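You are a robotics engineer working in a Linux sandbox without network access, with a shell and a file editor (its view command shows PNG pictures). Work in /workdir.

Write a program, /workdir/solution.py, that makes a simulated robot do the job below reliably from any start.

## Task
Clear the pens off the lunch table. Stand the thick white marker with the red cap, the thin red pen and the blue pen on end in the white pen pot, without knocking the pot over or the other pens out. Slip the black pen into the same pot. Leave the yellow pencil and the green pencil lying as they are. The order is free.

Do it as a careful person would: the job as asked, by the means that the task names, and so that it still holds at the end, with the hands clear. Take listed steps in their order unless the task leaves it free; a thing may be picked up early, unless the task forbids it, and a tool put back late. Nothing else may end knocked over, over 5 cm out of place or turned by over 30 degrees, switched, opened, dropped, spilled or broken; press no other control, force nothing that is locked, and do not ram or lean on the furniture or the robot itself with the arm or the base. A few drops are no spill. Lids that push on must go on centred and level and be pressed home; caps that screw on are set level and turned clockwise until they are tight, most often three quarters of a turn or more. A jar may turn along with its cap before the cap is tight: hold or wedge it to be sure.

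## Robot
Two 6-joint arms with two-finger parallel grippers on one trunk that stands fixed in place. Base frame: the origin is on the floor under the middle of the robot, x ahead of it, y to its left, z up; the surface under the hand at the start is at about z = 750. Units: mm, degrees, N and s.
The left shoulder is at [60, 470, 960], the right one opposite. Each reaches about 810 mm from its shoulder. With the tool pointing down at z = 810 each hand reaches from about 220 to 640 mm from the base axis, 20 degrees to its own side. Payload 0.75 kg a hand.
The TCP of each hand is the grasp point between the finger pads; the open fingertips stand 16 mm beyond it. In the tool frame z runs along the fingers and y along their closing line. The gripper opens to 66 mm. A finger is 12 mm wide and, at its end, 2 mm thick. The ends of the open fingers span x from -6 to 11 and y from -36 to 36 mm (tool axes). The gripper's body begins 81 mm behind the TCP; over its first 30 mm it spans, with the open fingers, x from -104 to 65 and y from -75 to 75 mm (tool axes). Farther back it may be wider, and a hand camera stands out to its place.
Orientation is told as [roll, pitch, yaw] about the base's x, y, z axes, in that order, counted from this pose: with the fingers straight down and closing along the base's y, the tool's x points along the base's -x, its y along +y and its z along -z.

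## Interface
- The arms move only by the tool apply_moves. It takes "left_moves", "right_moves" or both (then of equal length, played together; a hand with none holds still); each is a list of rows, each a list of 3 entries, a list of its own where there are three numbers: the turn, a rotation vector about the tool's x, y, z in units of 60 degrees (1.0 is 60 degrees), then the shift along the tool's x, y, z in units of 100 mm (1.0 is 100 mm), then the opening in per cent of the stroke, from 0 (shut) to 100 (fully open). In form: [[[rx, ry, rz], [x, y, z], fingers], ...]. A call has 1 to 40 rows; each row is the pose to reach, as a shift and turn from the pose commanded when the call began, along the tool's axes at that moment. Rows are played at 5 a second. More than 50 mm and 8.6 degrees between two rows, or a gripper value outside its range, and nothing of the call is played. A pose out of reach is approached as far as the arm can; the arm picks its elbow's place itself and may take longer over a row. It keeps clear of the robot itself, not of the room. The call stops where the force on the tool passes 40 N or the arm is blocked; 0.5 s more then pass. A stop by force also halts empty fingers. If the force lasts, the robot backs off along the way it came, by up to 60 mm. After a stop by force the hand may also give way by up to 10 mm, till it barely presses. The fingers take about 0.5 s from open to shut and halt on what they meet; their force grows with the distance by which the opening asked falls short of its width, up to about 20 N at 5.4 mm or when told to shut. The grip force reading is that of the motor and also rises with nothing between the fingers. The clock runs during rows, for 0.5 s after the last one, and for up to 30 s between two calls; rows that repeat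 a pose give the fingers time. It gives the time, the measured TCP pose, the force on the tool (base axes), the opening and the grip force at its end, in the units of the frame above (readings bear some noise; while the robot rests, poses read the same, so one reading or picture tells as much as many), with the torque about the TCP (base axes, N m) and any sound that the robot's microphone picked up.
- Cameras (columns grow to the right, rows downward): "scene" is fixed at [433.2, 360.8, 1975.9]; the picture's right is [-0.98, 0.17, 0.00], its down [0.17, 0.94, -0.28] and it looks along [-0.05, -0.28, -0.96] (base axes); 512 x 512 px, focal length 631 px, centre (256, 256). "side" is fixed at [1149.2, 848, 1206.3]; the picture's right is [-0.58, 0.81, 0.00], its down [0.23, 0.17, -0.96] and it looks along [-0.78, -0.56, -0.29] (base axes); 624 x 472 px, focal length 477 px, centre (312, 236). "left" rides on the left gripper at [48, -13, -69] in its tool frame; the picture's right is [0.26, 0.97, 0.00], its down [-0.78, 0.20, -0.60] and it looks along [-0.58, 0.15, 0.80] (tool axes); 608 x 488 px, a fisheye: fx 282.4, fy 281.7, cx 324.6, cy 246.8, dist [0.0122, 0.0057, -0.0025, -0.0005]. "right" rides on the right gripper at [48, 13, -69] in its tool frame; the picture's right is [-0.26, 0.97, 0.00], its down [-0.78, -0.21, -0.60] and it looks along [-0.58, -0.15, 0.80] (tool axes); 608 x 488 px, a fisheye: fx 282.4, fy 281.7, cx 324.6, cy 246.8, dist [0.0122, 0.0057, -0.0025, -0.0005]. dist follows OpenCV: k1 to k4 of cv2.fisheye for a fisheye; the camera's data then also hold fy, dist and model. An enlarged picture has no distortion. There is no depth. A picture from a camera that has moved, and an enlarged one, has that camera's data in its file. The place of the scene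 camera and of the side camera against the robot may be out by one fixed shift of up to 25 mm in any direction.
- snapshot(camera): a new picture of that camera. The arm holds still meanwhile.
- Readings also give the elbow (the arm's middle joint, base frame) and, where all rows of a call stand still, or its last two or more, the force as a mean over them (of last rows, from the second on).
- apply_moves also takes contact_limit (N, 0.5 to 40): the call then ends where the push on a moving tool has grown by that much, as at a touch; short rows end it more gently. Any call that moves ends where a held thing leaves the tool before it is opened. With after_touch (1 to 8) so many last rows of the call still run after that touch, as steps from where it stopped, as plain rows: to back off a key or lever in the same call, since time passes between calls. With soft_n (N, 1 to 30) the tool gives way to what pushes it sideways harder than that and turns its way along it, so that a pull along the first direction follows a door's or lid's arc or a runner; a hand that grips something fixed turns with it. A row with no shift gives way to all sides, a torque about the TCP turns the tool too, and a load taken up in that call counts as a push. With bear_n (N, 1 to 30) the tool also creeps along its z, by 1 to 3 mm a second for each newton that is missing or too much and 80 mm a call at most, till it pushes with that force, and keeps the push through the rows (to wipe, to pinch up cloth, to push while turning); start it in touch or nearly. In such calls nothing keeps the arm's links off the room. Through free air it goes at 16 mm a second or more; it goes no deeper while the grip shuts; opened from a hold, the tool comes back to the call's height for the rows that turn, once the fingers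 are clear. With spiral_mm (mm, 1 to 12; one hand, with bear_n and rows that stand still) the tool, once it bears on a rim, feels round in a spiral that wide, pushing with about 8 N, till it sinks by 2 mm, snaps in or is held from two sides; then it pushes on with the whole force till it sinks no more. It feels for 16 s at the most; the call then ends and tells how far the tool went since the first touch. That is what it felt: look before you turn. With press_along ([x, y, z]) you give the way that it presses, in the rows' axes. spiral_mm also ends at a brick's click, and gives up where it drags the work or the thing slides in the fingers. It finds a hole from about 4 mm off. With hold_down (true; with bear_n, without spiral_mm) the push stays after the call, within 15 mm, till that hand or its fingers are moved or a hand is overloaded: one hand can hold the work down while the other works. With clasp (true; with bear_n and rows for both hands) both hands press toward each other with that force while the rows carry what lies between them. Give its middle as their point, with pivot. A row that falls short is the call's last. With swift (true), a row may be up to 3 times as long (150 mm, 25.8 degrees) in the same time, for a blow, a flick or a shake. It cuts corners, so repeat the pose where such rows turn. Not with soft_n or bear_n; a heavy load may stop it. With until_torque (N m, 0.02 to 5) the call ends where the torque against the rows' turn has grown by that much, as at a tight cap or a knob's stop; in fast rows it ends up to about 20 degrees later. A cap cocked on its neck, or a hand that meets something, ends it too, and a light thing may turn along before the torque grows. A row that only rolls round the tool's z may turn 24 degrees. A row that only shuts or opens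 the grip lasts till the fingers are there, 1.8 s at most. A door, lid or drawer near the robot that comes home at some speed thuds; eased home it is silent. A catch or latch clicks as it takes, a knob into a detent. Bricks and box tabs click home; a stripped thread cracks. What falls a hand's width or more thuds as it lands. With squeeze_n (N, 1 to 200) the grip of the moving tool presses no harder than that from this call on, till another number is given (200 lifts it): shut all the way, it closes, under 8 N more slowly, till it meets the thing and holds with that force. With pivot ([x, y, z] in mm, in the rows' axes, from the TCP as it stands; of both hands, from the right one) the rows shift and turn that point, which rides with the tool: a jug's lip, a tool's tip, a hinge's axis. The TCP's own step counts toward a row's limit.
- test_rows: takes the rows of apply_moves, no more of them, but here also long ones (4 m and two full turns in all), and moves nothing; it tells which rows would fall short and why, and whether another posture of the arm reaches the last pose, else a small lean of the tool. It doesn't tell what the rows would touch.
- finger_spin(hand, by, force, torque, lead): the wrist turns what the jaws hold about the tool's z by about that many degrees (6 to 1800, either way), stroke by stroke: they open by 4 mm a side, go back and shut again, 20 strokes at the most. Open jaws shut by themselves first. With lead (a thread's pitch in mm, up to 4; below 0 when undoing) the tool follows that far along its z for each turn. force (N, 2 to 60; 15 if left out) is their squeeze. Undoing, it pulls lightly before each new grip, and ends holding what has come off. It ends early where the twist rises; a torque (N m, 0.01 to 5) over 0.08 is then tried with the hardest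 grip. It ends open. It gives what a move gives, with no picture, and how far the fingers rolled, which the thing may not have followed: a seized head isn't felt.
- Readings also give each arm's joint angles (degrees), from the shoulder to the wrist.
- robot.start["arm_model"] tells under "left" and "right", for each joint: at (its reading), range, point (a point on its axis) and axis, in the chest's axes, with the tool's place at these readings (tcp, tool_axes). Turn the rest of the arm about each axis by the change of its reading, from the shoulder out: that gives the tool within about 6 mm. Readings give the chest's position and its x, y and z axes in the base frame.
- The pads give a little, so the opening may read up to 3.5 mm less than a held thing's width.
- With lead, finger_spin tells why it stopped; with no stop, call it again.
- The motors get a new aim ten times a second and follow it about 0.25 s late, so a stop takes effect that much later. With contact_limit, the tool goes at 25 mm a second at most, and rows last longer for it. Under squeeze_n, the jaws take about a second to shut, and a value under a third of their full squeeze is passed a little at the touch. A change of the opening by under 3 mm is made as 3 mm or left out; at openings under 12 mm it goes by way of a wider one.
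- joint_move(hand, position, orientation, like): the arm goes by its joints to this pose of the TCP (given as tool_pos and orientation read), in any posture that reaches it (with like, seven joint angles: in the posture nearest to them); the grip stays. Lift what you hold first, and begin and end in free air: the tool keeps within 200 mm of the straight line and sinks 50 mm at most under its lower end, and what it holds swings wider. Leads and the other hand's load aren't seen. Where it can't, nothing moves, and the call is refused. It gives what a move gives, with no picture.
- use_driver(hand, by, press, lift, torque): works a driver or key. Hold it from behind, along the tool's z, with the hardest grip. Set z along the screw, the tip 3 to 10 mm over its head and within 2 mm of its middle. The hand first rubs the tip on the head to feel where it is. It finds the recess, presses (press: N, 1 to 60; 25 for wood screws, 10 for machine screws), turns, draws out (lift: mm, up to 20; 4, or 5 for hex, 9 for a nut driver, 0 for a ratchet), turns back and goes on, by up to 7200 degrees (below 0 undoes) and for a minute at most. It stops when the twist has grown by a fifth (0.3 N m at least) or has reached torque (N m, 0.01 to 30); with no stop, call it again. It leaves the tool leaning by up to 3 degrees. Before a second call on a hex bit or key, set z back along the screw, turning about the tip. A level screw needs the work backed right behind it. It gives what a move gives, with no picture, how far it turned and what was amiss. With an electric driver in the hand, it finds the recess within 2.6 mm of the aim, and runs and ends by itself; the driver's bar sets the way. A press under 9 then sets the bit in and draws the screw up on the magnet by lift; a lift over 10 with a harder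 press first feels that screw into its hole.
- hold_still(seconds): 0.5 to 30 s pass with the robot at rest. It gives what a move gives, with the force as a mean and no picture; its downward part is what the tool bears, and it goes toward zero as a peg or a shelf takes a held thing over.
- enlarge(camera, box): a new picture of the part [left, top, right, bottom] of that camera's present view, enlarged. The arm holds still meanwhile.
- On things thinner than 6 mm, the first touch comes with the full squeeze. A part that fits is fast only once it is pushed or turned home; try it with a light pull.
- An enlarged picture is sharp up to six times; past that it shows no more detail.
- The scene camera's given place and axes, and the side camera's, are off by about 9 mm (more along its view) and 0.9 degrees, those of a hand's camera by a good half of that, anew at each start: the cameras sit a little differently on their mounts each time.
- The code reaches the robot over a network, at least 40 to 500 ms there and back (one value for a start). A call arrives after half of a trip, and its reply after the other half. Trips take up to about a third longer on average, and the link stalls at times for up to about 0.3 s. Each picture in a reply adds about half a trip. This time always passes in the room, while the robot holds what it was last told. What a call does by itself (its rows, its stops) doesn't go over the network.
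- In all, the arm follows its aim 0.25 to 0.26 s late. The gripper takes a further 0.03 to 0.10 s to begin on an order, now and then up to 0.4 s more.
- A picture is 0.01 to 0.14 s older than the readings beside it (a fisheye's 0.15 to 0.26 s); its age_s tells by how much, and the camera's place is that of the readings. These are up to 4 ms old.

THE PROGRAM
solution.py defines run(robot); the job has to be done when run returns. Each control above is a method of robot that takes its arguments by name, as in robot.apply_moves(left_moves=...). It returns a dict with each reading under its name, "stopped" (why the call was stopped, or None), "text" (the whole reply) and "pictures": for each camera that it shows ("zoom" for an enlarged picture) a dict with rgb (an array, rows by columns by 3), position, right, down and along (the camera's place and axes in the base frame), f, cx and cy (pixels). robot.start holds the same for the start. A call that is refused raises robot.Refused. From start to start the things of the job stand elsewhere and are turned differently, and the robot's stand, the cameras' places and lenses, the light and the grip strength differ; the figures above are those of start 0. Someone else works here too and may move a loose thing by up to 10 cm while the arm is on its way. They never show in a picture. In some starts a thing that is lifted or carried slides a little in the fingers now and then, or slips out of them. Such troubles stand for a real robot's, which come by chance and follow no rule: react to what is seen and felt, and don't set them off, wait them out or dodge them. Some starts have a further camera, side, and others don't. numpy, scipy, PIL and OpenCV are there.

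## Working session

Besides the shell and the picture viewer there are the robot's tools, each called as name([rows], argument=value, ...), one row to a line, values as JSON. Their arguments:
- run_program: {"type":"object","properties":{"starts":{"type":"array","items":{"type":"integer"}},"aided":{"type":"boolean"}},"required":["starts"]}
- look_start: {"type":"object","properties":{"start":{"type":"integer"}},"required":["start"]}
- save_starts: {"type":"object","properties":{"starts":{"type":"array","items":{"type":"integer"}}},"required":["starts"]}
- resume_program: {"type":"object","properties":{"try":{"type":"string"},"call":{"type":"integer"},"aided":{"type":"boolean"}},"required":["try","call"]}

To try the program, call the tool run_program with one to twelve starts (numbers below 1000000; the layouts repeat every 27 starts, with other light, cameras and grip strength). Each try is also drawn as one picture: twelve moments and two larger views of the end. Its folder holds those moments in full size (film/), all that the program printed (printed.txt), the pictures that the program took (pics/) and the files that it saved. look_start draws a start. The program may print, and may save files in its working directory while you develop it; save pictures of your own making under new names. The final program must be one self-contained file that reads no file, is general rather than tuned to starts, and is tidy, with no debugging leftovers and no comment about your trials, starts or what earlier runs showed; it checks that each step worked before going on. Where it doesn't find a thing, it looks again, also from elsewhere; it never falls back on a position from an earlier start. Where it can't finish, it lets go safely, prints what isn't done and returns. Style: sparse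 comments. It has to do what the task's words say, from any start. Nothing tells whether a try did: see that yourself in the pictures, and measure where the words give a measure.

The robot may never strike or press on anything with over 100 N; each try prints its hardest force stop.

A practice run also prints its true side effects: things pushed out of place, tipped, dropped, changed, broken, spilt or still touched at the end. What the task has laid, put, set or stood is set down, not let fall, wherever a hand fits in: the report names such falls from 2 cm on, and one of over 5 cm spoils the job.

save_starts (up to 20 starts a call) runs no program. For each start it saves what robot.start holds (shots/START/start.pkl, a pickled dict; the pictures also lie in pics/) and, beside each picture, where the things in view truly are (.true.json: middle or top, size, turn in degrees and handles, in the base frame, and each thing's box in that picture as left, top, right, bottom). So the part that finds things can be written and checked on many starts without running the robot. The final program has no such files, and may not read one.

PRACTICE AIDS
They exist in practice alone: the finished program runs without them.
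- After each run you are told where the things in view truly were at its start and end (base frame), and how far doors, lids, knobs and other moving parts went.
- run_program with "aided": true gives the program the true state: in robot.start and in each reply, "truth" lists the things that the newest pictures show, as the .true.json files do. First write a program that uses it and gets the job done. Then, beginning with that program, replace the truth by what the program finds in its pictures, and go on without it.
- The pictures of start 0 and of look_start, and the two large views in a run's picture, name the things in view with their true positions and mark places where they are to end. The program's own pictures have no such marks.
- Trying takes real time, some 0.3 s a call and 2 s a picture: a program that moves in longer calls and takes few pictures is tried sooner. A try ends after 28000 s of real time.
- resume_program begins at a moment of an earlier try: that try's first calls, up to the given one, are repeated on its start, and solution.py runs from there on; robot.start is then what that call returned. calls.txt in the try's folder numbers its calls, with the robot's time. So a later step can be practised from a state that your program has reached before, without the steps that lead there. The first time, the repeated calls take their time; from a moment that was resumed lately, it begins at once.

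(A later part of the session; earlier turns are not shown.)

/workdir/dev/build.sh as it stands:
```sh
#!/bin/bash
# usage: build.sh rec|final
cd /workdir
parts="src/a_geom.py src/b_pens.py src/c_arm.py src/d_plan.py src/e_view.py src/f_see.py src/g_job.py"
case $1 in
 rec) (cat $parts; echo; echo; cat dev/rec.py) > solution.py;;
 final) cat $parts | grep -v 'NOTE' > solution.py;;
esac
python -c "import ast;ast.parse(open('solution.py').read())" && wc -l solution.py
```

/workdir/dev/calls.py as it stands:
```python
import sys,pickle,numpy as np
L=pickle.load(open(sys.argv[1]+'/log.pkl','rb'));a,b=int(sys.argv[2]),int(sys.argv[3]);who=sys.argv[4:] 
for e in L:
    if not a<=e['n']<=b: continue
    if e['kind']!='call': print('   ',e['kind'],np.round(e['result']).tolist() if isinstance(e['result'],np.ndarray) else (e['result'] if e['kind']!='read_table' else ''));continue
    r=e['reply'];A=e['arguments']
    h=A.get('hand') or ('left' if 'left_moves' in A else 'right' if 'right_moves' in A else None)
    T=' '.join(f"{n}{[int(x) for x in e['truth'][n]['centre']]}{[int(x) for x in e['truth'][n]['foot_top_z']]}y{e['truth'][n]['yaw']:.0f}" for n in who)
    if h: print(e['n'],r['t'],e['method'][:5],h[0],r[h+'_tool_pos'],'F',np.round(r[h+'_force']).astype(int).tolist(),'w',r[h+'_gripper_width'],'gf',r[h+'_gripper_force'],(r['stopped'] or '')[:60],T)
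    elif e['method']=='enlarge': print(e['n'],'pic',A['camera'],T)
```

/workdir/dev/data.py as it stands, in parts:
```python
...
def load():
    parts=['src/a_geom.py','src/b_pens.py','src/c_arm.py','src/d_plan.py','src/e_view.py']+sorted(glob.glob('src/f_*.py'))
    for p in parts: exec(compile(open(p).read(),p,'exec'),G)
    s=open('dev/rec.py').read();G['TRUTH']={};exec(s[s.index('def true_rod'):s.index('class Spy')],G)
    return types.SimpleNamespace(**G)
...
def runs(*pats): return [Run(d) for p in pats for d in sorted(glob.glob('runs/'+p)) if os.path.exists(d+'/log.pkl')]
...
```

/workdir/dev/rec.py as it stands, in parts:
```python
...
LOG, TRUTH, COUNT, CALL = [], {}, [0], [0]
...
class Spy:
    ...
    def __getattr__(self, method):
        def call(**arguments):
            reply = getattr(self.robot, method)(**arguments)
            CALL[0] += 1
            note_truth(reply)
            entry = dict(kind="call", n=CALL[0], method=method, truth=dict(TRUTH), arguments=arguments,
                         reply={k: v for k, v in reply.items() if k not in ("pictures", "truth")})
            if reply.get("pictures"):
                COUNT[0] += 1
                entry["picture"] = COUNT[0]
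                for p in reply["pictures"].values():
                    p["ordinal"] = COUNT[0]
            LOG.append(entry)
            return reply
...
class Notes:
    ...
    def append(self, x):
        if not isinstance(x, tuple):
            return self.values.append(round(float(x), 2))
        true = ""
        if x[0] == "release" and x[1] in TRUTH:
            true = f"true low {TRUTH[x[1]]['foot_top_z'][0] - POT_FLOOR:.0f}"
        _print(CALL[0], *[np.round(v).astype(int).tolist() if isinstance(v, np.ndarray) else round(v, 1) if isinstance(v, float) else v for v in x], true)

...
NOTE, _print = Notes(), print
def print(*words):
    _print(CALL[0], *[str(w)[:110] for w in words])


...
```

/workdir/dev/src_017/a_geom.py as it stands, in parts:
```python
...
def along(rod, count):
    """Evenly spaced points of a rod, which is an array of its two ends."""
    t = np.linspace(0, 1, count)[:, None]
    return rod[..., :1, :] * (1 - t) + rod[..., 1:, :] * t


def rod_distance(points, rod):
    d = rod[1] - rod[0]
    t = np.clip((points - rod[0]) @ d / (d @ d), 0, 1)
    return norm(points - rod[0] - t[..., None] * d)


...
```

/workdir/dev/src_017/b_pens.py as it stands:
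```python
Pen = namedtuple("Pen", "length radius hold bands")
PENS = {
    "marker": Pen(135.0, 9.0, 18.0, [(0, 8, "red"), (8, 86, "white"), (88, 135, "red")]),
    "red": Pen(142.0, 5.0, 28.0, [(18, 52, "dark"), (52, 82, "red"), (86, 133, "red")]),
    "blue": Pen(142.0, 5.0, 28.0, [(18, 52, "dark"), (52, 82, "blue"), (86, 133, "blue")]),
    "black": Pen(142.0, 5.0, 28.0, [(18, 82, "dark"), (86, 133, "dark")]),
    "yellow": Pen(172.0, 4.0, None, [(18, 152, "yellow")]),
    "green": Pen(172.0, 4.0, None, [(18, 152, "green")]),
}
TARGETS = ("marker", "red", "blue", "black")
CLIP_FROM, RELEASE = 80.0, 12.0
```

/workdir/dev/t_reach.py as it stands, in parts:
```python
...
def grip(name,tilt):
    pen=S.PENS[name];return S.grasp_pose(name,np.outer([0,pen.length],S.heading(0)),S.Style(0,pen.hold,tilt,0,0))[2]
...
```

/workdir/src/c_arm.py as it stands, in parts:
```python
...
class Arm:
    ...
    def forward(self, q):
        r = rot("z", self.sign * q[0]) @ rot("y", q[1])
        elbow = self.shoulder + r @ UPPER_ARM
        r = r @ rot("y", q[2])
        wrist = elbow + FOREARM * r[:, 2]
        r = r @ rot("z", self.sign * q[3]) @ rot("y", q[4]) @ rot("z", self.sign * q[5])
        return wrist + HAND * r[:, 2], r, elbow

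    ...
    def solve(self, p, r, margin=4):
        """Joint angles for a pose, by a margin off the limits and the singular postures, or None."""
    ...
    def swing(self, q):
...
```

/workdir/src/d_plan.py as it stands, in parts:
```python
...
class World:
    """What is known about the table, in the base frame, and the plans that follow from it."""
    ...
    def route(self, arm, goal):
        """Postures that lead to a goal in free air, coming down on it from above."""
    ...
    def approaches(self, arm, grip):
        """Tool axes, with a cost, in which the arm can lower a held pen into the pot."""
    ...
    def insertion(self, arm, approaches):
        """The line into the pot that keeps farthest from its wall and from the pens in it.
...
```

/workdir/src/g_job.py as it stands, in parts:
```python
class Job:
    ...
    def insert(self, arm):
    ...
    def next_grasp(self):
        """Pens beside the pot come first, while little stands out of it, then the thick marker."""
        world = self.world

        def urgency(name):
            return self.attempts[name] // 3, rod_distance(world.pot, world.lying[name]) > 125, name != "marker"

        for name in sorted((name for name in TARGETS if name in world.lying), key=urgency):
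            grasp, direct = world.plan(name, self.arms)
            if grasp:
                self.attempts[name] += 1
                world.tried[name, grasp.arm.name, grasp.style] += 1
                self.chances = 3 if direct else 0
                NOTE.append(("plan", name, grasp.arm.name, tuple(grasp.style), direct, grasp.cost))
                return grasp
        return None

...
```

run_program(starts=[2062,2051,2033,2048,2031,2046,2038,2032,2025,2041], aided=true)

```text
start 2062: the program ran to its end; ended at 596 s after 515 calls; force stops 0; side effects: none; picture: runs/020_start2062/film.png
truly, at the start (base frame, mm): marker pen middle [470.0, 246.0, 759.0], turned 49.0 degrees; pot of pens top [603.0, 101.0, 754.0], turned -156.0 degrees; pen middle [439.0, 93.0, 755.0], turned -62.0 degrees; pen middle [522.0, -213.0, 755.0], turned 50.0 degrees; pen middle [676.0, -151.0, 755.0], turned 49.0 degrees; pen pot middle [603.0, 101.0, 799.0], turned -156.0 degrees
truly, at the end (base frame, mm): marker pen middle [620.0, 94.0, 820.0], turned 125.0 degrees; pot of pens top [603.0, 101.0, 754.0], turned -157.0 degrees; pen middle [615.0, 108.0, 814.0], turned -30.0 degrees; pen middle [603.0, 113.0, 814.0], turned 34.0 degrees; pen middle [606.0, 102.0, 815.0], turned 42.0 degrees; pen pot middle [603.0, 101.0, 799.0], turned -157.0 degrees
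10 plan marker left (0, 18.0, 20, 0, 0) True 0.3 
44 lean marker 3.0 [5, 3, 170] 107.7 
60 release marker 1.8 5.0 -1.5 [1, 1, 0] [2, 7, 9] [2, 9, 4] true low -1
88 plan red left (0, 28.0, 0, -8, 0) True 3.5 
126 Looking again: the pot is not where it was seen.
164 lean red 1.5 [-1, -7, 175] 97.0 
180 release red 8.7 20.0 -1.7 [-1, 0, 0] [-16, -2, 24] [-22, -2, 4] true low -1
208 plan blue right (1, 60, 20, 0, 0) False 0.0 
256 plan blue left (0, 28.0, 20, 0, 0) True 0.6 
276 Looking again: the blue pen is no longer in the hand.
300 plan blue left (0, 28.0, 20, 0, 0) True 0.2 
334 lean blue 3.1 [-8, -1, 150] 127.7 
350 release blue 1.6 0.0 -0.7 [1, -2, 0] [-16, -6, 5] [-21, -5, 4] true low -1
379 plan black right (1, 60, 36, -8, 0) False 3.8 
433 plan black left (0, 28.0, 20, 0, 0) True 0.6 
469 lean black 0.9 [-7, -1, 154] 123.8 
486 release black 5.7 0.0 -0.1 [0, 0, 0] [-6, -15, 11] [-11, -17, 4] true low -1
515 The marker and the three pens stand in the pot.
calls 515 pictures 123 t [595.7]

start 2051: the program ran to its end; ended at 612 s after 427 calls; force stops 0; side effects: none; picture: runs/020_start2051/film.png
truly, at the start (base frame, mm): marker pen middle [680.0, 267.0, 759.0], turned 60.0 degrees; pot of pens top [504.0, 47.0, 754.0], turned -132.0 degrees; pen middle [567.0, 166.0, 755.0], turned 167.0 degrees; pen middle [478.0, -228.0, 755.0], turned -81.0 degrees; pen middle [604.0, -87.0, 755.0], turned -27.0 degrees; pen pot middle [504.0, 47.0, 799.0], turned -132.0 degrees
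truly, at the end (base frame, mm): marker pen middle [507.0, 28.0, 819.0], turned 116.0 degrees; pot of pens top [503.0, 45.0, 754.0], turned -133.0 degrees; pen middle [514.0, 42.0, 814.0], turned -68.0 degrees; pen middle [506.0, 63.0, 816.0], turned 12.0 degrees; pen middle [501.0, 52.0, 817.0], turned 19.0 degrees; pen pot middle [503.0, 45.0, 799.0], turned -133.0 degrees; paper cup middle [550.0, -700.0, 806.0], turned 90.0 degrees
10 plan black right (1, 60, 28, 8, 28) False 5.5 
22 Looking again: the black pen lies too far from where it was expected.
32 plan marker left (0, 18.0, 20, -8, -14) True 3.3 
39 Looking again: the marker pen lies too far from where it was expected.
48 plan marker left (0, 18.0, 28, -8, -28) True 5.4 
73 Looking again: it found no way there; nothing moved.
96 lean marker 6.3 [-3, 6, 154] 130.0 
112 release marker 5.8 0.0 -4.8 [5, -2, 0] [-5, 9, 1] [-6, 18, 4] true low -2
139 plan red left (0, 28.0, 28, 0, 0) True 1.1 
173 lean red 7.2 [4, 1, 160] 121.4 
189 release red 5.6 0.0 -7.3 [5, -2, 0] [0, 19, -2] [-2, 26, 4] true low -1
217 plan blue right (0, 28.0, 10, 0, 0) True 1.1 
222 camera right [0, -2, 6] [-2, -1, 1] 0.6 
251 lean blue 1.2 [-10, 12, 164] 109.1 
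267 release blue 16.0 5.0 -1.4 [-1, 2, 0] [-26, 5, 9] [-28, 1, 4] true low -1
293 plan black right (1, 116, 36, 8, 28) False 16.1 
351 plan black right (0, 28.0, 10, 0, 0) True 1.3 
384 lean black 1.6 [-9, 11, 159] 115.1 
400 release black 10.4 0.0 1.6 [-2, 0, 0] [-19, -2, 8] [-22, -4, 4] true low -1
426 The marker and the three pens stand in the pot.
calls 426 pictures 110 t [611.8]

start 2033: the program ran to its end; ended at 584 s after 478 calls; force stops 1, the hardest at 40 N; side effects: none; picture: runs/020_start2033/film.png
truly, at the start (base frame, mm): marker pen middle [615.0, 272.0, 759.0], turned 84.0 degrees; pot of pens top [530.0, 2.0, 754.0], turned 4.0 degrees; pen middle [625.0, 132.0, 755.0], turned -16.0 degrees; pen middle [664.0, -233.0, 755.0], turned 175.0 degrees; pen middle [525.0, -205.0, 755.0], turned 131.0 degrees; pen pot middle [530.0, 2.0, 799.0], turned 4.0 degrees
truly, at the end (base frame, mm): marker pen middle [538.0, -13.0, 819.0], turned 91.0 degrees; pot of pens top [528.0, -1.0, 754.0], turned 7.0 degrees; pen middle [515.0, -13.0, 815.0], turned -71.0 degrees; pen middle [541.0, 6.0, 814.0], turned -32.0 degrees; pen middle [533.0, 2.0, 821.0], turned 3.0 degrees; pen pot middle [528.0, -1.0, 799.0], turned 7.0 degrees
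11 plan marker left (1, 60, 20, 8, 0) False 1.3 
54 plan marker left (0, 18.0, 10, 0, 0) True 1.3 
90 lean marker 4.8 [12, 4, 152] 124.5 
106 release marker 2.9 0.0 0.5 [3, 0, 0] [5, 14, 6] [2, 17, 4] true low -1
134 plan red left (1, 60, 28, 0, 0) False 1.1 
191 plan red left (0, 28.0, 20, 0, 0) True 0.9 
226 lean red 3.9 [11, 8, 153] 124.0 
233 Looking again: the red pen is not over its place in the pot.
275 lean red 1.9 [9, 3, 157] 124.4 
291 release red 6.8 0.0 -1.8 [4, 0, 0] [-8, 17, 4] [-11, 21, 4] true low -2
319 plan blue right (0, 28.0, 20, 0, 0) True 2.2 
353 lean blue 2.9 [-14, 7, 154] 123.8 
369 release blue 13.5 0.0 1.0 [-1, 2, 0] [-8, 15, 7] [-10, 14, 4] true low -1
396 plan black right (0, 28.0, 10, 0, 0) True 1.0 
434 lean black 5.0 [-8, 2, 161] 116.2 
450 release black 18.3 0.0 1.2 [0, 2, 0] [-18, 7, 7] [-22, 3, 4] true low -2
478 The marker and the three pens stand in the pot.
calls 478 pictures 109 t [584.0]

start 2048: the program ran to its end; ended at 533 s after 489 calls; force stops 0; side effects: none; picture: runs/020_start2048/film.png
truly, at the start (base frame, mm): marker pen middle [463.0, 177.0, 759.0], turned 154.0 degrees; pot of pens top [527.0, 11.0, 754.0], turned -31.0 degrees; pen middle [423.0, -42.0, 755.0], turned 91.0 degrees; pen middle [558.0, -315.0, 755.0], turned -166.0 degrees; pen middle [600.0, -190.0, 755.0], turned -3.0 degrees; pen pot middle [527.0, 11.0, 799.0], turned -31.0 degrees
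truly, at the end (base frame, mm): marker pen middle [520.0, 30.0, 821.0], turned -84.0 degrees; pot of pens top [527.0, 11.0, 754.0], turned -31.0 degrees; pen middle [531.0, 16.0, 813.0], turned 85.0 degrees; pen middle [509.0, 22.0, 821.0], turned 102.0 degrees; pen middle [544.0, 18.0, 815.0], turned 92.0 degrees; pen pot middle [527.0, 11.0, 799.0], turned -31.0 degrees
11 plan red left (0, 28.0, 20, 8, 28) True 4.4 
18 Looking again: the red pen lies too far from where it was expected.
27 plan red right (1, 60, 28, 0, 0) False 0.8 
69 plan marker left (0, 18.0, 0, -8, 0) True 3.3 
112 lean marker 5.6 [-14, -32, 149] 124.7 
128 release marker 0.1 0.0 -6.2 [-1, 1, 0] [-5, 11, 0] [-3, 10, 4] true low -1
157 plan red right (0, 28.0, 20, 0, 0) True 0.7 
191 lean red 3.7 [2, -9, 153] 122.6 
207 release red 15.1 0.0 2.7 [0, -2, 0] [1, -25, 9] [1, -29, 4] true low -1
235 plan blue right (0, 28.0, 20, 0, 0) True 0.9 
269 lean blue 2.0 [2, -5, 158] 118.0 
285 release blue 5.8 0.0 2.8 [1, -2, 0] [-14, -11, 9] [-14, -14, 4] true low -1
313 plan black right (1, 60, 20, 0, 0) False 0.0 
369 plan black right (0, 28.0, 20, 0, 0) True 0.9 
389 Looking again: the black pen is no longer in the hand.
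411 plan black right (0, 28.0, 10, 0, 0) True 1.1 
445 lean black 2.3 [3, 4, 156] 118.7 
461 release black 6.0 0.0 -0.0 [0, -2, 0] [18, -9, 6] [18, -8, 4] true low -1
489 The marker and the three pens stand in the pot.
calls 489 pictures 119 t [533.0]

start 2031: the program ran to its end; ended at 429 s after 354 calls; force stops 0; side effects: none; picture: runs/020_start2031/film.png
truly, at the start (base frame, mm): marker pen middle [638.0, 299.0, 759.0], turned -18.0 degrees; pot of pens top [507.0, 61.0, 754.0], turned 28.0 degrees; pen middle [609.0, 39.0, 755.0], turned 100.0 degrees; pen middle [636.0, -188.0, 755.0], turned -97.0 degrees; pen middle [447.0, -117.0, 755.0], turned -95.0 degrees; pen pot middle [507.0, 61.0, 799.0], turned 28.0 degrees
truly, at the end (base frame, mm): marker pen middle [530.0, 57.0, 820.0], turned 107.0 degrees; pot of pens top [507.0, 61.0, 754.0], turned 28.0 degrees; pen middle [513.0, 56.0, 813.0], turned -70.0 degrees; pen middle [493.0, 73.0, 816.0], turned 70.0 degrees; pen middle [504.0, 68.0, 813.0], turned 79.0 degrees; pen pot middle [507.0, 61.0, 799.0], turned 28.0 degrees; paper cup middle [450.0, -800.0, 806.0], turned 90.0 degrees
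10 plan red left (0, 28.0, 36, 8, -14) True 8.6 
53 lean red 4.9 [1, 5, 157] 127.3 
69 release red 1.1 0.0 -3.9 [5, -3, 0] [-1, 8, 2] [-4, 18, 4] true low -2
97 plan black right (0, 28.0, 10, 0, 0) True 1.5 
131 lean black 2.5 [9, 1, 160] 113.1 
147 release black 4.8 0.0 -1.8 [-1, -1, 0] [-12, -16, 4] [-11, -16, 4] true low -1
173 plan marker left (0, 18.0, 20, 0, 0) True 0.0 
208 lean marker 4.2 [4, 7, 159] 121.5 
224 release marker 18.6 0.0 -1.9 [4, -1, 0] [14, 19, 4] [12, 24, 4] true low -1
251 plan blue right (0, 28.0, 10, -8, 0) True 3.0 
276 Looking again: it found no way there; nothing moved.
311 lean blue 2.8 [6, 2, 162] 111.2 
327 release blue 16.3 0.0 -1.1 [0, -2, 0] [-22, -10, 5] [-20, -11, 4] true low -1
353 The marker and the three pens stand in the pot.
calls 353 pictures 81 t [428.8]

start 2046: the program ran to its end; ended at 593 s after 406 calls; force stops 0; side effects: none; picture: runs/020_start2046/film.png
truly, at the start (base frame, mm): marker pen middle [501.0, 192.0, 759.0], turned 60.0 degrees; pot of pens top [458.0, -34.0, 754.0], turned 69.0 degrees; pen middle [587.0, 25.0, 755.0], turned -49.0 degrees; pen middle [573.0, -264.0, 755.0], turned -163.0 degrees; pen middle [504.0, -199.0, 755.0], turned -176.0 degrees; pen pot middle [458.0, -34.0, 799.0], turned 69.0 degrees
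truly, at the end (base frame, mm): marker pen middle [463.0, -49.0, 819.0], turned 100.0 degrees; pot of pens top [458.0, -34.0, 754.0], turned 69.0 degrees; pen middle [465.0, -25.0, 814.0], turned -9.0 degrees; pen middle [459.0, -33.0, 816.0], turned 3.0 degrees; pen middle [450.0, -47.0, 824.0], turned -3.0 degrees; pen pot middle [458.0, -34.0, 799.0], turned 69.0 degrees
13 plan marker left (0, 18.0, 20, 0, 0) True 0.9 
50 lean marker 1.8 [-4, -4, 148] 129.6 
66 release marker 1.9 0.0 -2.5 [3, -1, 0] [2, 13, 3] [0, 17, 4] true low -1
93 plan red left (1, 60, 36, -8, 0) False 4.4 
102 Looking again: the red pen lies too far from where it was expected.
124 plan red left (1, 60, 45, 0, 0) False 6.9 
136 Looking again: the red pen is not where it was seen.
160 plan red right (0, 28.0, 28, -8, -28) True 5.2 
200 lean red 0.4 [-9, 10, 157] 124.7 
216 release red 4.6 0.0 0.6 [0, 2, 0] [-18, 5, 6] [-22, 4, 4] true low -1
245 plan blue right (0, 28.0, 20, 0, 0) True 0.0 
279 lean blue 0.6 [-10, 9, 160] 119.5 
296 release blue 8.5 0.0 -0.2 [-1, 1, 0] [-20, -6, 11] [-25, -7, 4] true low -1
325 plan black right (0, 28.0, 20, 0, 0) True 0.0 
361 lean black 0.8 [-9, 4, 157] 122.6 
377 release black 11.5 0.0 3.1 [-1, 0, 0] [-16, -8, 9] [-18, -11, 4] true low -1
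406 The marker and the three pens stand in the pot.
calls 406 pictures 102 t [592.7]

start 2038: the program ran to its end; ended at 414 s after 351 calls; force stops 0; side effects: none; picture: runs/020_start2038/film.png
truly, at the start (base frame, mm): marker pen middle [356.0, 268.0, 759.0], turned -81.0 degrees; pot of pens top [402.0, 59.0, 754.0], turned -3.0 degrees; pen middle [513.0, 182.0, 755.0], turned -170.0 degrees; pen middle [536.0, -258.0, 755.0], turned 171.0 degrees; pen middle [581.0, -27.0, 755.0], turned -73.0 degrees; pen pot middle [402.0, 59.0, 799.0], turned -3.0 degrees
truly, at the end (base frame, mm): marker pen middle [416.0, 47.0, 819.0], turned 93.0 degrees; pot of pens top [402.0, 59.0, 754.0], turned -3.0 degrees; pen middle [401.0, 52.0, 812.0], turned -91.0 degrees; pen middle [402.0, 73.0, 815.0], turned 24.0 degrees; pen middle [393.0, 65.0, 816.0], turned 69.0 degrees; pen pot middle [402.0, 59.0, 799.0], turned -3.0 degrees
10 plan red left (0, 28.0, 0, 0, 0) True 2.0 
46 lean red 1.7 [-8, 4, 157] 120.3 
62 release red 0.3 0.0 -2.2 [0, 1, 0] [-3, 17, 4] [-2, 17, 4] true low -1
90 plan marker left (0, 18.0, 20, 0, 0) True 0.0 
126 lean marker 3.4 [-3, -2, 157] 124.6 
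142 release marker 10.8 0.0 -0.8 [1, 1, 0] [13, 15, 5] [13, 17, 4] true low -1
170 plan blue right (0, 28.0, 20, 0, 0) True 0.0 
203 lean blue 3.9 [1, 1, 161] 117.1 
219 release blue 11.6 0.0 0.6 [0, 4, 0] [-22, 6, 6] [-27, 1, 4] true low -1
247 plan black right (0, 28.0, 28, -15, -28) True 9.2 
273 Looking again: it found no way there; nothing moved.
306 lean black 4.8 [-9, -5, 150] 130.2 
322 release black 11.2 0.0 -1.5 [-1, 2, 0] [-19, -10, 4] [-21, -13, 4] true low -1
350 The marker and the three pens stand in the pot.
calls 350 pictures 81 t [413.7]

start 2032: the program ran to its end; ended at 480 s after 333 calls; force stops 0; side effects: none; picture: runs/020_start2032/film.png
truly, at the start (base frame, mm): marker pen middle [686.0, 238.0, 759.0], turned -66.0 degrees; pot of pens top [476.0, 18.0, 754.0], turned 137.0 degrees; pen middle [504.0, 135.0, 755.0], turned -10.0 degrees; pen middle [510.0, -265.0, 755.0], turned -7.0 degrees; pen middle [471.0, -123.0, 755.0], turned -149.0 degrees; pen pot middle [476.0, 18.0, 799.0], turned 137.0 degrees
truly, at the end (base frame, mm): marker pen middle [487.0, 3.0, 820.0], turned 77.0 degrees; pot of pens top [476.0, 18.0, 754.0], turned 137.0 degrees; pen middle [467.0, 4.0, 823.0], turned -37.0 degrees; pen middle [485.0, 21.0, 813.0], turned -31.0 degrees; pen middle [471.0, 24.0, 813.0], turned 99.0 degrees; pen pot middle [476.0, 18.0, 799.0], turned 137.0 degrees; paper cup middle [550.0, -700.0, 806.0], turned 90.0 degrees
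11 plan black right (0, 28.0, 20, 0, 0) True 0.0 
45 lean black 1.0 [-1, 4, 163] 115.5 
61 release black 0.2 0.0 -1.0 [4, 0, 0] [-1, -14, 5] [-3, -18, 4] true low -1
89 plan marker left (0, 18.0, 28, 0, 0) True 0.9 
127 lean marker 0.9 [-10, -14, 157] 122.5 
143 release marker 10.8 0.0 -0.1 [4, -3, 0] [15, 8, 6] [11, 14, 4] true low -1
171 plan red left (0, 28.0, 0, 8, 0) True 3.8 
212 lean red 1.5 [10, 10, 159] 116.5 
228 release red 7.0 0.0 -4.8 [0, 0, 0] [-20, -1, 1] [-20, -5, 4] true low -1
257 plan blue right (0, 28.0, 10, 0, 0) True 1.0 
291 lean blue 0.6 [-12, 1, 165] 111.2 
307 release blue 16.8 15.0 -5.9 [-2, 2, 0] [-5, 15, 15] [-8, 13, 4] true low 9
333 The marker and the three pens stand in the pot.
calls 333 pictures 74 t [480.2]

start 2025: the program ran to its end; ended at 522 s after 441 calls; force stops 0; side effects: none; picture: runs/020_start2025/film.png
truly, at the start (base frame, mm): marker pen middle [582.0, 354.0, 759.0], turned -179.0 degrees; pot of pens top [367.0, 58.0, 754.0], turned 0.0 degrees; pen middle [515.0, 165.0, 755.0], turned -35.0 degrees; pen middle [566.0, -284.0, 755.0], turned -175.0 degrees; pen middle [566.0, -26.0, 755.0], turned 50.0 degrees; pen pot middle [367.0, 58.0, 799.0], turned 0.0 degrees
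truly, at the end (base frame, mm): marker pen middle [366.0, 43.0, 819.0], turned 101.0 degrees; pot of pens top [367.0, 58.0, 754.0], turned 0.0 degrees; pen middle [356.0, 59.0, 813.0], turned -134.0 degrees; pen middle [370.0, 69.0, 814.0], turned 136.0 degrees; pen middle [378.0, 60.0, 817.0], turned 93.0 degrees; pen pot middle [367.0, 58.0, 799.0], turned 0.0 degrees
10 plan marker left (0, 18.0, 0, 0, 0) True 2.0 
47 lean marker 5.2 [-6, -13, 162] 117.0 
63 release marker 0.7 0.0 -2.9 [0, 1, 0] [3, 15, 3] [6, 14, 4] true low 0
93 plan red left (1, 60, 20, 0, 0) False 0.0 
148 plan red left (0, 28.0, 20, 0, 0) True 0.0 
185 lean red 3.1 [-5, 8, 155] 125.9 
201 release red 5.8 0.0 -2.9 [2, 0, 0] [15, 18, 3] [15, 19, 4] true low -2
229 plan blue right (0, 28.0, 20, 0, 0) True 0.0 
263 lean blue 3.6 [10, 3, 166] 112.0 
279 release blue 14.6 25.0 -3.2 [1, -2, 0] [16, -1, 28] [19, -5, 4] true low 19
306 plan black right (1, 60, 36, 0, 0) False 2.4 
362 plan black right (0, 28.0, 20, 0, 0) True 0.0 
398 lean black 4.7 [17, -7, 166] 113.1 
414 release black 20.7 20.0 -3.3 [2, -2, 0] [15, -16, 23] [16, -21, 4] true low 15
441 The marker and the three pens stand in the pot.
calls 441 pictures 100 t [522.4]

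start 2041: the program ran to its end; ended at 466 s after 392 calls; force stops 0; side effects: none; picture: runs/020_start2041/film.png
truly, at the start (base frame, mm): marker pen middle [563.0, 423.0, 759.0], turned -127.0 degrees; pot of pens top [437.0, 260.0, 754.0], turned 75.0 degrees; pen middle [573.0, 167.0, 755.0], turned 100.0 degrees; pen middle [508.0, -122.0, 755.0], turned 128.0 degrees; pen middle [374.0, -7.0, 755.0], turned -175.0 degrees; pen pot middle [437.0, 260.0, 799.0], turned 75.0 degrees
truly, at the end (base frame, mm): marker pen middle [450.0, 250.0, 819.0], turned 115.0 degrees; pot of pens top [437.0, 260.0, 754.0], turned 75.0 degrees; pen middle [443.0, 268.0, 813.0], turned -1.0 degrees; pen middle [438.0, 259.0, 816.0], turned 18.0 degrees; pen middle [437.0, 241.0, 825.0], turned 0.0 degrees; pen pot middle [437.0, 260.0, 799.0], turned 75.0 degrees; paper cup middle [500.0, -550.0, 806.0], turned 90.0 degrees
11 plan marker left (0, 18.0, 10, 0, 0) True 1.0 
47 lean marker 1.4 [2, -14, 170] 113.0 
63 release marker 0.7 0.0 -1.1 [0, 1, 0] [-7, 13, 5] [-7, 13, 4] true low 1
92 plan red left (0, 28.0, 10, -8, 0) True 2.8 
132 lean red 1.7 [4, 7, 165] 117.2 
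148 release red 1.7 0.0 -1.9 [0, 0, 0] [-20, 5, 4] [-21, 4, 4] true low 3
177 plan blue right (0, 60, 20, 0, 0) False 0.0 
232 plan blue left (0, 28.0, 20, 0, 0) True 0.0 
266 lean blue 4.9 [-6, 0, 169] 116.0 
282 release blue 9.1 0.0 -0.0 [0, -1, 0] [-26, -6, 6] [-27, -5, 4] true low 3
312 plan black left (0, 28.0, 20, 0, 0) True 0.0 
347 lean black 2.7 [0, 8, 167] 117.6 
363 release black 11.4 0.0 -1.0 [0, -1, 0] [-13, -16, 5] [-14, -15, 4] true low 5
392 The marker and the three pens stand in the pot.
calls 392 pictures 85 t [465.9]
```

```bash
cd /workdir; python - <<'E'
import pickle,numpy as np
np.set_printoptions(precision=0,suppress=True,linewidth=200)
for d,n in (('019_start2030',35),('020_start2051',73),('020_start2031',276),('020_start2038',273)):
    print(d)
    L=[e for e in pickle.load(open(f'runs/{d}/log.pkl','rb')) if e['kind']=='call']
    for e in L:
        if n-2<=e['n']<=n+3 and e['method']!='enlarge':
            A=e['arguments'];h=A.get('hand') or ('left' if 'left_moves' in A else 'right')
            print(' ',e['n'],e['method'],h,np.array(e['reply'][h+'_tool_pos']),np.array(e['reply'][h+'_joint angles']))
for e in pickle.load(open(f'runs/020_start2033/log.pkl','rb')):
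    if e['kind']=='call' and e['reply'].get('stopped'): print(e['n'],e['method'],e['reply']['stopped'][:150])
E
grep -n -i "refus" runs/020_start2031/calls.txt | head; python dev/show.py 020_start2062:118:126 020_start2033:218:233 5 380
```

```text
019_start2030
  33 apply_moves left [478. 111. 768.] [43. 49.  0. 71. -8. 54. 46.]
  34 apply_moves left [473. 116. 854.] [43. 42.  0. 66. -7. 68. 44.]
  35 joint_move left [ 472.  118. 1070.] [43. 19.  0. 66. -7. 68. 44.]
  36 joint_move left [ 234.  508. 1074.] [-12. -37.   0. 120.   0.  93. -12.]
  37 joint_move left [ 240.  510. 1062.] [-12. -34.   0. 120.   0.  93. -12.]
020_start2051
  71 apply_moves left [650. 223. 771.] [ 29.  61.   0.  50. -27.  52.  76.]
  72 apply_moves left [645. 223. 847.] [ 29.  56.   0.  45. -23.  64.  69.]
  73 joint_move left [652. 218. 922.] [ 29.  49.   0.  45. -22.  65.  69.]
  74 joint_move left [650. 218. 995.] [ 29.  42.   0.  45. -22.  65.  69.]
  75 joint_move left [ 492.  443. 1084.] [  9.   4.   0.  82. -11.  79.  29.]
  76 joint_move left [ 235.  508. 1073.] [-12. -37.   0. 120.  -0.  93. -12.]
020_start2031
  274 apply_moves right [ 628. -230.  768.] [ 21.  61.   0.  47.   5.  61. -62.]
  275 apply_moves right [ 623. -231.  849.] [ 21.  57.   0.  38.   5.  76. -61.]
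  276 joint_move right [ 631. -228.  925.] [ 21.  50.   0.  39.   5.  76. -61.]
  277 joint_move right [ 629. -229.  997.] [ 21.  43.   0.  39.   5.  77. -61.]
  278 joint_move right [ 479. -428. 1092.] [  5.   5.   0.  79.   2.  85. -37.]
  279 joint_move right [ 234. -508. 1074.] [-12. -37.   0. 120.   0.  93. -13.]
020_start2038
  271 apply_moves right [583. -73. 768.] [ 35.  58.   0.  57.  14.  36. -55.]
  272 apply_moves right [579. -76. 847.] [ 35.  51.   0.  54.  11.  49. -51.]
  273 joint_move right [587. -71. 930.] [ 35.  44.   0.  53.  11.  49. -51.]
  274 joint_move right [ 494. -365. 1056.] [ 11.   5.   0.  86.   6.  71. -32.]
  275 joint_move right [ 234. -508. 1074.] [-12. -37.   0. 120.   0.  93. -13.]
  276 joint_move right [ 240. -510. 1061.] [-12. -34.   0. 120.  -0.  93. -12.]
235 joint_move stopped (left hand): the force on the tool passed its limit at 40 N (the readings are from after the stop); the commanded pose is now the measured one
```

View /workdir/dev/m0.png

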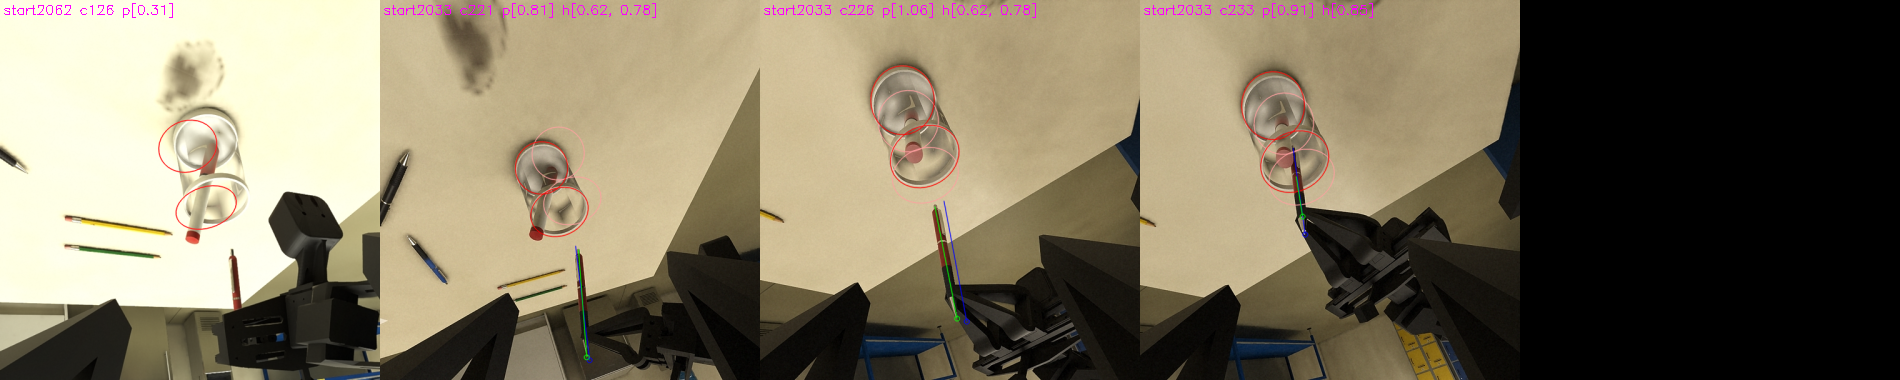

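```bash
cd /workdir; cat > /tmp/r.py <<'E'
import sys;sys.path.insert(0,'dev');from t_reach import *
np.set_printoptions(precision=0)
def path(a,q0,q1):
    P=np.array([a.forward(q)[0] for q in S.along(np.array([q0,q1]),30)])
    return 'dip %.0f dev %.0f'%(min(P[0,2],P[-1,2])-P[:,2].min(),S.rod_distance(P,P[[0,-1]]).max()),P[-1]
for pot,ai,name,tilt,q0 in (((585,33),0,'red',10,[43,42,66,-7,68,44]),((504,47),0,'marker',28,[29,56,45,-23,64,69]),((507,61),1,'blue',10,[21,57,38,5,76,-61]),((402,59),1,'black',28,[35,51,54,11,49,-51])):
    w=S.World();w.pot=np.array([*pot,750.]);w.room=lambda p:np.full(len(p),100)
    for a in arms: a.grip=None;a.q=a.rest
    a=arms[ai];a.grip=grip(name,tilt);a.opening=0;a.q=np.array(q0,float)
    pl=w.insertion(a,w.approaches(a,a.grip));goal=a.solve(w.pot+168*S.UP-pl.r@a.grip.foot,pl.r);print(pot,goal)
    for stop in w.route(a,goal):
        start,pieces=a.q,int(np.abs(stop-a.q).max()/70)+1
        for k in range(1,pieces+1):
            q=start+(stop-start)*k/pieces;print('   ',q,*path(a,a.q,q));a.q=q
E
python /tmp/r.py; python - <<'E'
import sys;sys.path.insert(0,'/workdir/dev');import os;os.chdir('/workdir');from t_reach import *
# dips and deviations of the joint moves that were accepted
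import glob
D=[]
for d in glob.glob('runs/0[12][90]_*'):
    if not os.path.exists(d+'/log.pkl'): continue
    Q={}
    for e in pickle.load(open(d+'/log.pkl','rb')):
        if e['kind']!='call' or 'left_joint angles' not in e['reply']: continue
        if e['method']=='joint_move' and Q:
            h=e['arguments']['hand'];a=arms[h=='right'];q1=np.delete(e['arguments']['like'],2)
            P=np.array([a.forward(q)[0] for q in S.along(np.array([Q[h],q1]),12)])
            D.append((min(P[0,2],P[-1,2])-P[:,2].min(),S.rod_distance(P,P[[0,-1]]).max(),q1[4],q1[2],np.abs(q1-Q[h]).max(),P[-1,2]))
        Q={h:np.delete(e['reply'][h+'_joint angles'],2) for h in('left','right')}
D=np.array(D);print(len(D),D.min(0),D.max(0))
E
```

```text
(585, 33) [ 33.  38.  62.  63.  30. 109.]
    [43. 17. 66. -7. 68. 44.] dip 0 dev 13 [ 470.  119. 1093.]
    [ 33.  33.  62.  63.  30. 109.] dip 13 dev 45 [ 583.   27. 1094.]
    [ 33.  38.  62.  63.  30. 109.] dip 0 dev 1 [ 591.   22. 1034.]
(504, 47) [ 35.  32.  62.  41.  54. 121.]
    [ 29.  46.  45. -23.  64.  69.] dip 0 dev 2 [656. 220. 954.]
    [ 35.  27.  62.  41.  54. 121.] dip 0 dev 26 [ 500.   35. 1092.]
    [ 35.  32.  62.  41.  54. 121.] dip 0 dev 1 [ 507.   30. 1038.]
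(507, 61) [ 43.  41.  57.  60.  31. 113.]
    [ 21.  47.  38.   5.  76. -61.] dip 0 dev 2 [ 637. -231.  959.]
    [28. 43. 44. 23. 61. -3.] dip 0 dev 5 [ 601. -100.  994.]
    [36. 39. 51. 41. 46. 55.] dip 0 dev 3 [ 553.    1. 1045.]
    [ 43.  36.  57.  60.  31. 113.] dip 0 dev 2 [ 504.   67. 1095.]
    [ 43.  41.  57.  60.  31. 113.] dip 0 dev 1 [ 511.   73. 1034.]
(402, 59) [ 48.  35.  56.  40.  56. 123.]
    [ 35.  41.  54.  11.  49. -51.] dip 0 dev 3 [583. -69. 962.]
    [39. 37. 55. 21. 51.  7.] dip 0 dev 1 [ 527.  -15. 1002.]
    [44. 34. 55. 30. 54. 65.] dip 0 dev 1 [ 464.   30. 1046.]
    [ 48.  30.  56.  40.  56. 123.] dip 0 dev 2 [ 395.   65. 1093.]
    [ 48.  35.  56.  40.  56. 123.] dip 0 dev 1 [ 402.   72. 1038.]
2969 [  0.    0.1  27.6  32.9   1.8 885.4] [  11.5  137.1  114.6  129.3   70.  1370.6]
```

```bash
cd /workdir; python - <<'E'
import sys;sys.path.insert(0,'dev');from sub import *
sub('dev/rec.py',('''            reply = getattr(self.robot, method)(**arguments)
''','''            try:
                reply = getattr(self.robot, method)(**arguments)
            except self.robot.Refused as refusal:
                now = [e["reply"] for e in LOG if "left_joint angles" in e.get("reply", {})][-1]
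                if "like" in arguments:
                    _print(CALL[0], "REFUSED", np.round(now[arguments["hand"] + "_joint angles"]), np.round(arguments["like"]), np.round(arguments["position"]), refusal)
                raise
'''))
E
cat src/a_geom.py src/b_pens.py src/c_arm.py > solution.py; cat >> solution.py <<'E'
def run(robot):
    robot.start.setdefault("pictures", {})
    import types
    st = dict(robot.start)
    cam = dict(position=np.zeros(3), right=[1,0,0], down=[0,1,0], along=[0,0,1])
    st["pictures"] = dict(left=cam, right=cam)
    st.setdefault("arm_model", dict(left=dict(point=[0,[60,470,0]]), right=dict(point=[0,[60,-470,0]])))
    fake = types.SimpleNamespace(start=st)
    a, b = Arm(fake, "right"), Arm(fake, "left")
    a.robot = b.robot = robot
    a.partner, b.partner = b, a
    q0 = a.q.copy(); print(q0, a.shoulder)
    for q in ([28,43,44,23,61,-3],[28,43,44,23,61,-61],[21,47,38,5,76,-3],[28,40,50,23,61,-3],[43,36,57,60,31,113]):
        try:
            a.swing(np.array(q, float)); print("ok", q, a.q)
            a.swing(q0 - [0,3,0,0,0,0]); print("back", a.q)
        except Trouble as t:
            print("refused", q, t)
E
```

```text
(no output)
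```

resume_program(try="020_start2031", call=276, aided=true)

```text
start 2031: the program ran to its end; ended at 338 s after 8 calls; force stops 0; side effects: pot of pens pen1 is still touched; picture: runs/021_start2031/film.png
truly, at the start (base frame, mm): marker pen middle [638.0, 299.0, 759.0], turned -18.0 degrees; pot of pens top [507.0, 61.0, 754.0], turned 28.0 degrees; pen middle [609.0, 39.0, 755.0], turned 100.0 degrees; pen middle [636.0, -188.0, 755.0], turned -97.0 degrees; pen middle [447.0, -117.0, 755.0], turned -95.0 degrees; pen pot middle [507.0, 61.0, 799.0], turned 28.0 degrees
truly, at the end (base frame, mm): marker pen middle [528.0, 55.0, 820.0], turned 103.0 degrees; pot of pens top [507.0, 61.0, 754.0], turned 28.0 degrees; pen middle [509.0, 55.0, 812.0], turned -62.0 degrees; pen middle [635.0, -185.0, 915.0], turned -96.0 degrees; pen middle [498.0, 68.0, 814.0], turned 83.0 degrees; pen pot middle [507.0, 61.0, 799.0], turned 28.0 degrees; pencil middle [781.0, -20.0, 754.0], turned 90.0 degrees; shift list middle [700.0, -500.0, 750.0], its own corners [[871.0, -563.0, 750.0], [816.0, -360.0, 750.0], [529.0, -437.0, 751.0], [584.0, -640.0, 750.0]], 100% lying open; pencil middle [861.0, -20.0, 754.0], turned 90.0 degrees
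[ 21.4  49.6  38.9   5.   76.3 -61.2] [  60.1 -470.   959.9]
refused [28, 43, 44, 23, 61, -3] it found no way there; nothing moved
ok [28, 43, 44, 23, 61, -61] [ 28.   46.   43.9  22.2  61.5 -60.9]
back [ 21.5  47.3  39.3   5.1  76.4 -61.1]
ok [21, 47, 38, 5, 76, -3] [21.  47.6 38.6  5.  76.2 -3.5]
back [ 21.3  47.6  38.8   5.   76.6 -60.9]
ok [28, 40, 50, 23, 61, -3] [27.8 43.2 49.6 22.8 61.6 -3.3]
back [ 21.5  49.7  38.7   5.   76.7 -60.8]
refused [43, 36, 57, 60, 31, 113] it found no way there; nothing moved
```

```bash
cd /workdir; sed -i 's/self.chances = 3 if direct else 0/self.chances = 4 if direct else 0/' src/g_job.py; grep -n "chances" src/g_job.py; dev/build.sh final; cp solution.py dev/final_022.py; awk 'length>120' solution.py; python dev/calls.py runs/020_start2033 226 238 red pot | cut -c1-190
```

```text
11:        self.grasp, self.chances = None, 0
217:        self.chances = 0
261:        self.chances -= 1
262:        if self.chances < 0:
279:                self.chances = 4 if direct else 0
1172 solution.py
226 pic right red[543, -10, 974][903, 1044]y-80 pot[530, 2, 799][750, 848]y4
    align_with_pot True
    find_held [[556.0, -24.0, 1041.0], [548.0, 12.0, 903.0]]
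227 266.1 apply l [543.1, -7.7, 1058.8] F [-15, 12, -7] w 8.1 gf 20.8  red[544, -11, 1007][936, 1077]y-79 pot[530, 2, 799][750, 848]y4
228 267.4 apply l [531.8, -45.6, 1068.8] F [-22, 18, -7] w 8.1 gf 20.7  red[533, -49, 1017][946, 1088]y-80 pot[530, 2, 799][750, 848]y4
229 268.9 apply l [528.4, -37.0, 992.5] F [21, -18, 0] w 8.1 gf 20.4  red[528, -39, 941][870, 1011]y-76 pot[530, 2, 799][750, 848]y4
230 270.1 apply l [529.1, -30.1, 972.2] F [19, -17, -2] w 8.1 gf 20.3  red[529, -32, 920][850, 990]y-76 pot[530, 2, 799][750, 848]y4
231 271.4 apply l [528.3, -24.2, 952.5] F [18, -15, -2] w 8.1 gf 21.4  red[528, -26, 900][830, 971]y-77 pot[530, 2, 799][750, 848]y4
233 pic right red[528, -25, 900][830, 971]y-76 pot[530, 2, 799][750, 848]y4
    align_with_pot True
    find_held [[527.0, -55.0, 962.0], [537.0, 23.0, 844.0]]
234 276.0 apply l [536.8, -52.0, 1047.7] F [-21, 19, -6] w 8.1 gf 20.0  red[538, -56, 996][925, 1067]y-80 pot[530, 2, 799][750, 848]y4
235 277.4 joint l [526.0, -41.9, 1117.1] F [-18, 15, -14] w 8.1 gf 21.1 stopped (left hand): the force on the tool passed its limit  red[532, -49, 1065][994, 1136]y-99 pot[530, 2, 799][750, 
236 278.4 joint r [481.0, -160.2, 1128.2] F [2, 2, -6] w 65.9 gf 0.0  red[534, -51, 1055][984, 1126]y-96 pot[530, 2, 799][750, 848]y4
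237 280.5 joint r [234.1, -507.6, 1073.6] F [9, -2, 6] w 65.9 gf 0.0  red[534, -52, 1055][984, 1126]y-96 pot[530, 2, 799][750, 848]y4
238 281.5 joint r [240.4, -510.3, 1061.6] F [1, 0, 3] w 65.9 gf 0.0  red[534, -52, 1055][984, 1126]y-96 pot[530, 2, 799][750, 848]y4
```

```bash
cd /workdir; python - <<'E'
import sys;sys.path.insert(0,'dev');from data import *
P=[];H=[];F=[];T=[]
for r in runs('019_*','020_*'):
    for e in r.log:
        if e['kind']=='align_with_pot' and e['scores']: P.append((e['scores'][0],r.name[4:],e['n']))
        if e['kind']=='find_held': H.append((min(e['scores']),r.name[4:],e['n'],e['arguments'][1]))
        if e['kind']=='find_potted' and e['scores']: F.append((min(e['scores']),r.name[4:],e['n']))
        if e['kind']=='search_pot' and e['scores']: T.append((e['scores'][0],r.name[4:],e['n']))
for n,L in(('pot',P),('held',H),('potted',F),('search_pot',T)): print(n,len(L),sorted(L)[:8])
E
```

```text
pot 555 [(0.31, 'start2062', 126), (0.39, 'start2062', 159), (0.42, 'start2062', 464), (0.43, 'start2062', 476), (0.45, 'start2035', 667), (0.45, 'start2042', 160), (0.45, 'start2044', 533), (0.45, 'start2062', 341)]
held 147 [(0.27, 'start2035', 147, 'red'), (0.27, 'start2062', 164, 'red'), (0.36, 'start2062', 44, 'marker'), (0.4, 'start2025', 263, 'blue'), (0.4, 'start2027', 276, 'blue'), (0.41, 'start2037', 272, 'blue'), (0.46, 'start2051', 103, 'marker'), (0.47, 'start2027', 440, 'black')]
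potted 111 [(0.1, 'start2038', 245), (0.11, 'start2038', 293), (0.12, 'start2038', 348), (0.16, 'start2031', 351), (0.16, 'start2037', 391), (0.16, 'start2040', 460), (0.16, 'start2042', 351), (0.16, 'start2042', 436)]
search_pot 226 [(0.49, 'start2031', 238), (0.5, 'start2031', 286), (0.5, 'start2031', 341), (0.52, 'start2051', 414), (0.53, 'start2032', 157), (0.53, 'start2032', 243), (0.54, 'start2040', 79), (0.54, 'start2040', 112)]
```

```bash
cd /workdir; python - <<'E'
import pickle,numpy as np
np.set_printoptions(precision=1,suppress=True,linewidth=200)
L=[e for e in pickle.load(open('runs/020_start2033/log.pkl','rb')) if e['kind']=='call']
for e in L:
    if e['method']=='enlarge': continue
    if e['n'] in (213,214,215,216) or 227<=e['n']<=236 or 276<=e['n']<=281:
        A=e['arguments'];r=e['reply']
        m=np.array(A['left_moves'][-1][1])*100 if 'left_moves' in A else (A.get('hand'),np.array(A.get('position',[0])))
        print(e['n'],e['method'][:5],m,'pos',r['left_tool_pos'],r['left_orientation'],np.array(r['left_joint angles']),'|',r['text'].split('\n')[0][:260])
E
```

```text
213 joint ('left', array([456.7, 244.8, 944.2])) pos [455.0, 245.2, 926.8] [-4.1, -23.4, 11.2] [ 35.7  11.5   0.  104.7 -19.4  46.1  57.4] | t: 247.5
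214 joint ('left', array([ 500. ,  109.9, 1038.9])) pos [497.8, 113.9, 1028.7] [-37.5, 12.4, 57.8] [36.6 16.8  0.  82.1 10.5 42.9 93.3] | t: 249.1
215 joint ('left', array([ 508.6,   18.3, 1208.2])) pos [509.6, 19.3, 1195.6] [-19.3, 68.4, 96.0] [ 37.8  21.7   0.   59.   40.2  38.8 129.7] | t: 250.7
216 joint ('left', array([ 542.3,   -8. , 1036.3])) pos [541.0, -7.8, 1029.9] [0.6, 57.4, 113.8] [ 37.9  36.7   0.   58.5  41.2  38.5 129.3] | t: 251.8
227 apply [ 33.9   0.  -21.2] pos [543.1, -7.7, 1058.8] [0.9, 56.6, 114.5] [ 37.9  37.1   0.   51.9  35.5  43.7 136.6] | t: 266.1
228 apply [19.8 25.8 24.2] pos [531.8, -45.6, 1068.8] [0.5, 56.9, 114.2] [ 41.8  42.1   0.   41.2  29.1  46.1 145.2] | t: 267.4
229 apply [-49.3  -2.7  15.5] pos [528.4, -37.0, 992.5] [2.2, 54.8, 115.1] [ 41.2  41.2   0.   56.2  37.4  36.7 134.2] | t: 268.9
230 apply [-21.   -3.6   7.9] pos [529.1, -30.1, 972.2] [2.3, 55.0, 115.2] [ 40.6  41.1   0.   60.5  41.9  33.8 128.6] | t: 270.1
231 apply [-22.1  -2.    8.1] pos [528.3, -24.2, 952.5] [2.0, 55.3, 115.0] [ 40.2  41.    0.   64.6  47.1  31.  122.3] | t: 271.4
232 hold_ (None, array([0])) pos [528.3, -24.1, 952.7] [2.1, 55.3, 115.1] [ 40.2  41.    0.   64.7  47.2  31.  122.3] | t: 272.6
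234 apply [ 80.3   6.3 -13.1] pos [536.8, -52.0, 1047.7] [0.4, 57.0, 114.1] [ 42.   44.2   0.   41.4  30.   43.9 143.8] | t: 276.0
235 joint ('left', array([ 460. ,   16.8, 1337.2])) pos [526.0, -41.9, 1117.1] [-4.9, 61.9, 109.5] [ 42.   37.8   0.   42.5  29.8  43.7 143.6] | t: 277.4
236 joint ('right', array([ 474.1, -162.5, 1153. ])) pos [529.4, -45.2, 1105.9] [-4.1, 61.1, 110.3] [ 42.   39.3   0.   41.5  29.6  44.  143.9] | t: 278.4
276 apply [ 34.4  -0.  -20.3] pos [538.5, -11.7, 1066.4] [0.9, 58.2, 114.5] [ 38.4  35.9   0.   53.3  36.7  42.  135.8] | t: 330.1
277 apply [12.5 26.8 21.5] pos [524.1, -43.4, 1068.9] [0.6, 58.2, 114.2] [ 42.1  38.8   0.   47.8  31.6  42.  142.3] | t: 331.3
278 apply [-49.2  -3.9  15. ] pos [520.8, -35.4, 994.5] [2.3, 56.3, 115.3] [ 41.5  38.9   0.   60.8  41.   33.7 130.6] | t: 332.8
279 apply [-21.   -4.1   7.7] pos [522.2, -29.3, 978.1] [2.1, 56.7, 115.1] [ 40.9  38.9   0.   64.4  45.9  31.2 124.7] | t: 334.1
280 apply [-22.5  -2.4   7.2] pos [521.6, -22.6, 958.8] [1.8, 57.1, 114.8] [ 40.4  38.8   0.   68.4  52.1  28.8 117.3] | t: 335.4
281 hold_ (None, array([0])) pos [521.7, -22.3, 958.8] [1.9, 57.1, 114.9] [ 40.4  38.8   0.   68.5  52.2  28.8 117.2] | t: 336.6
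```

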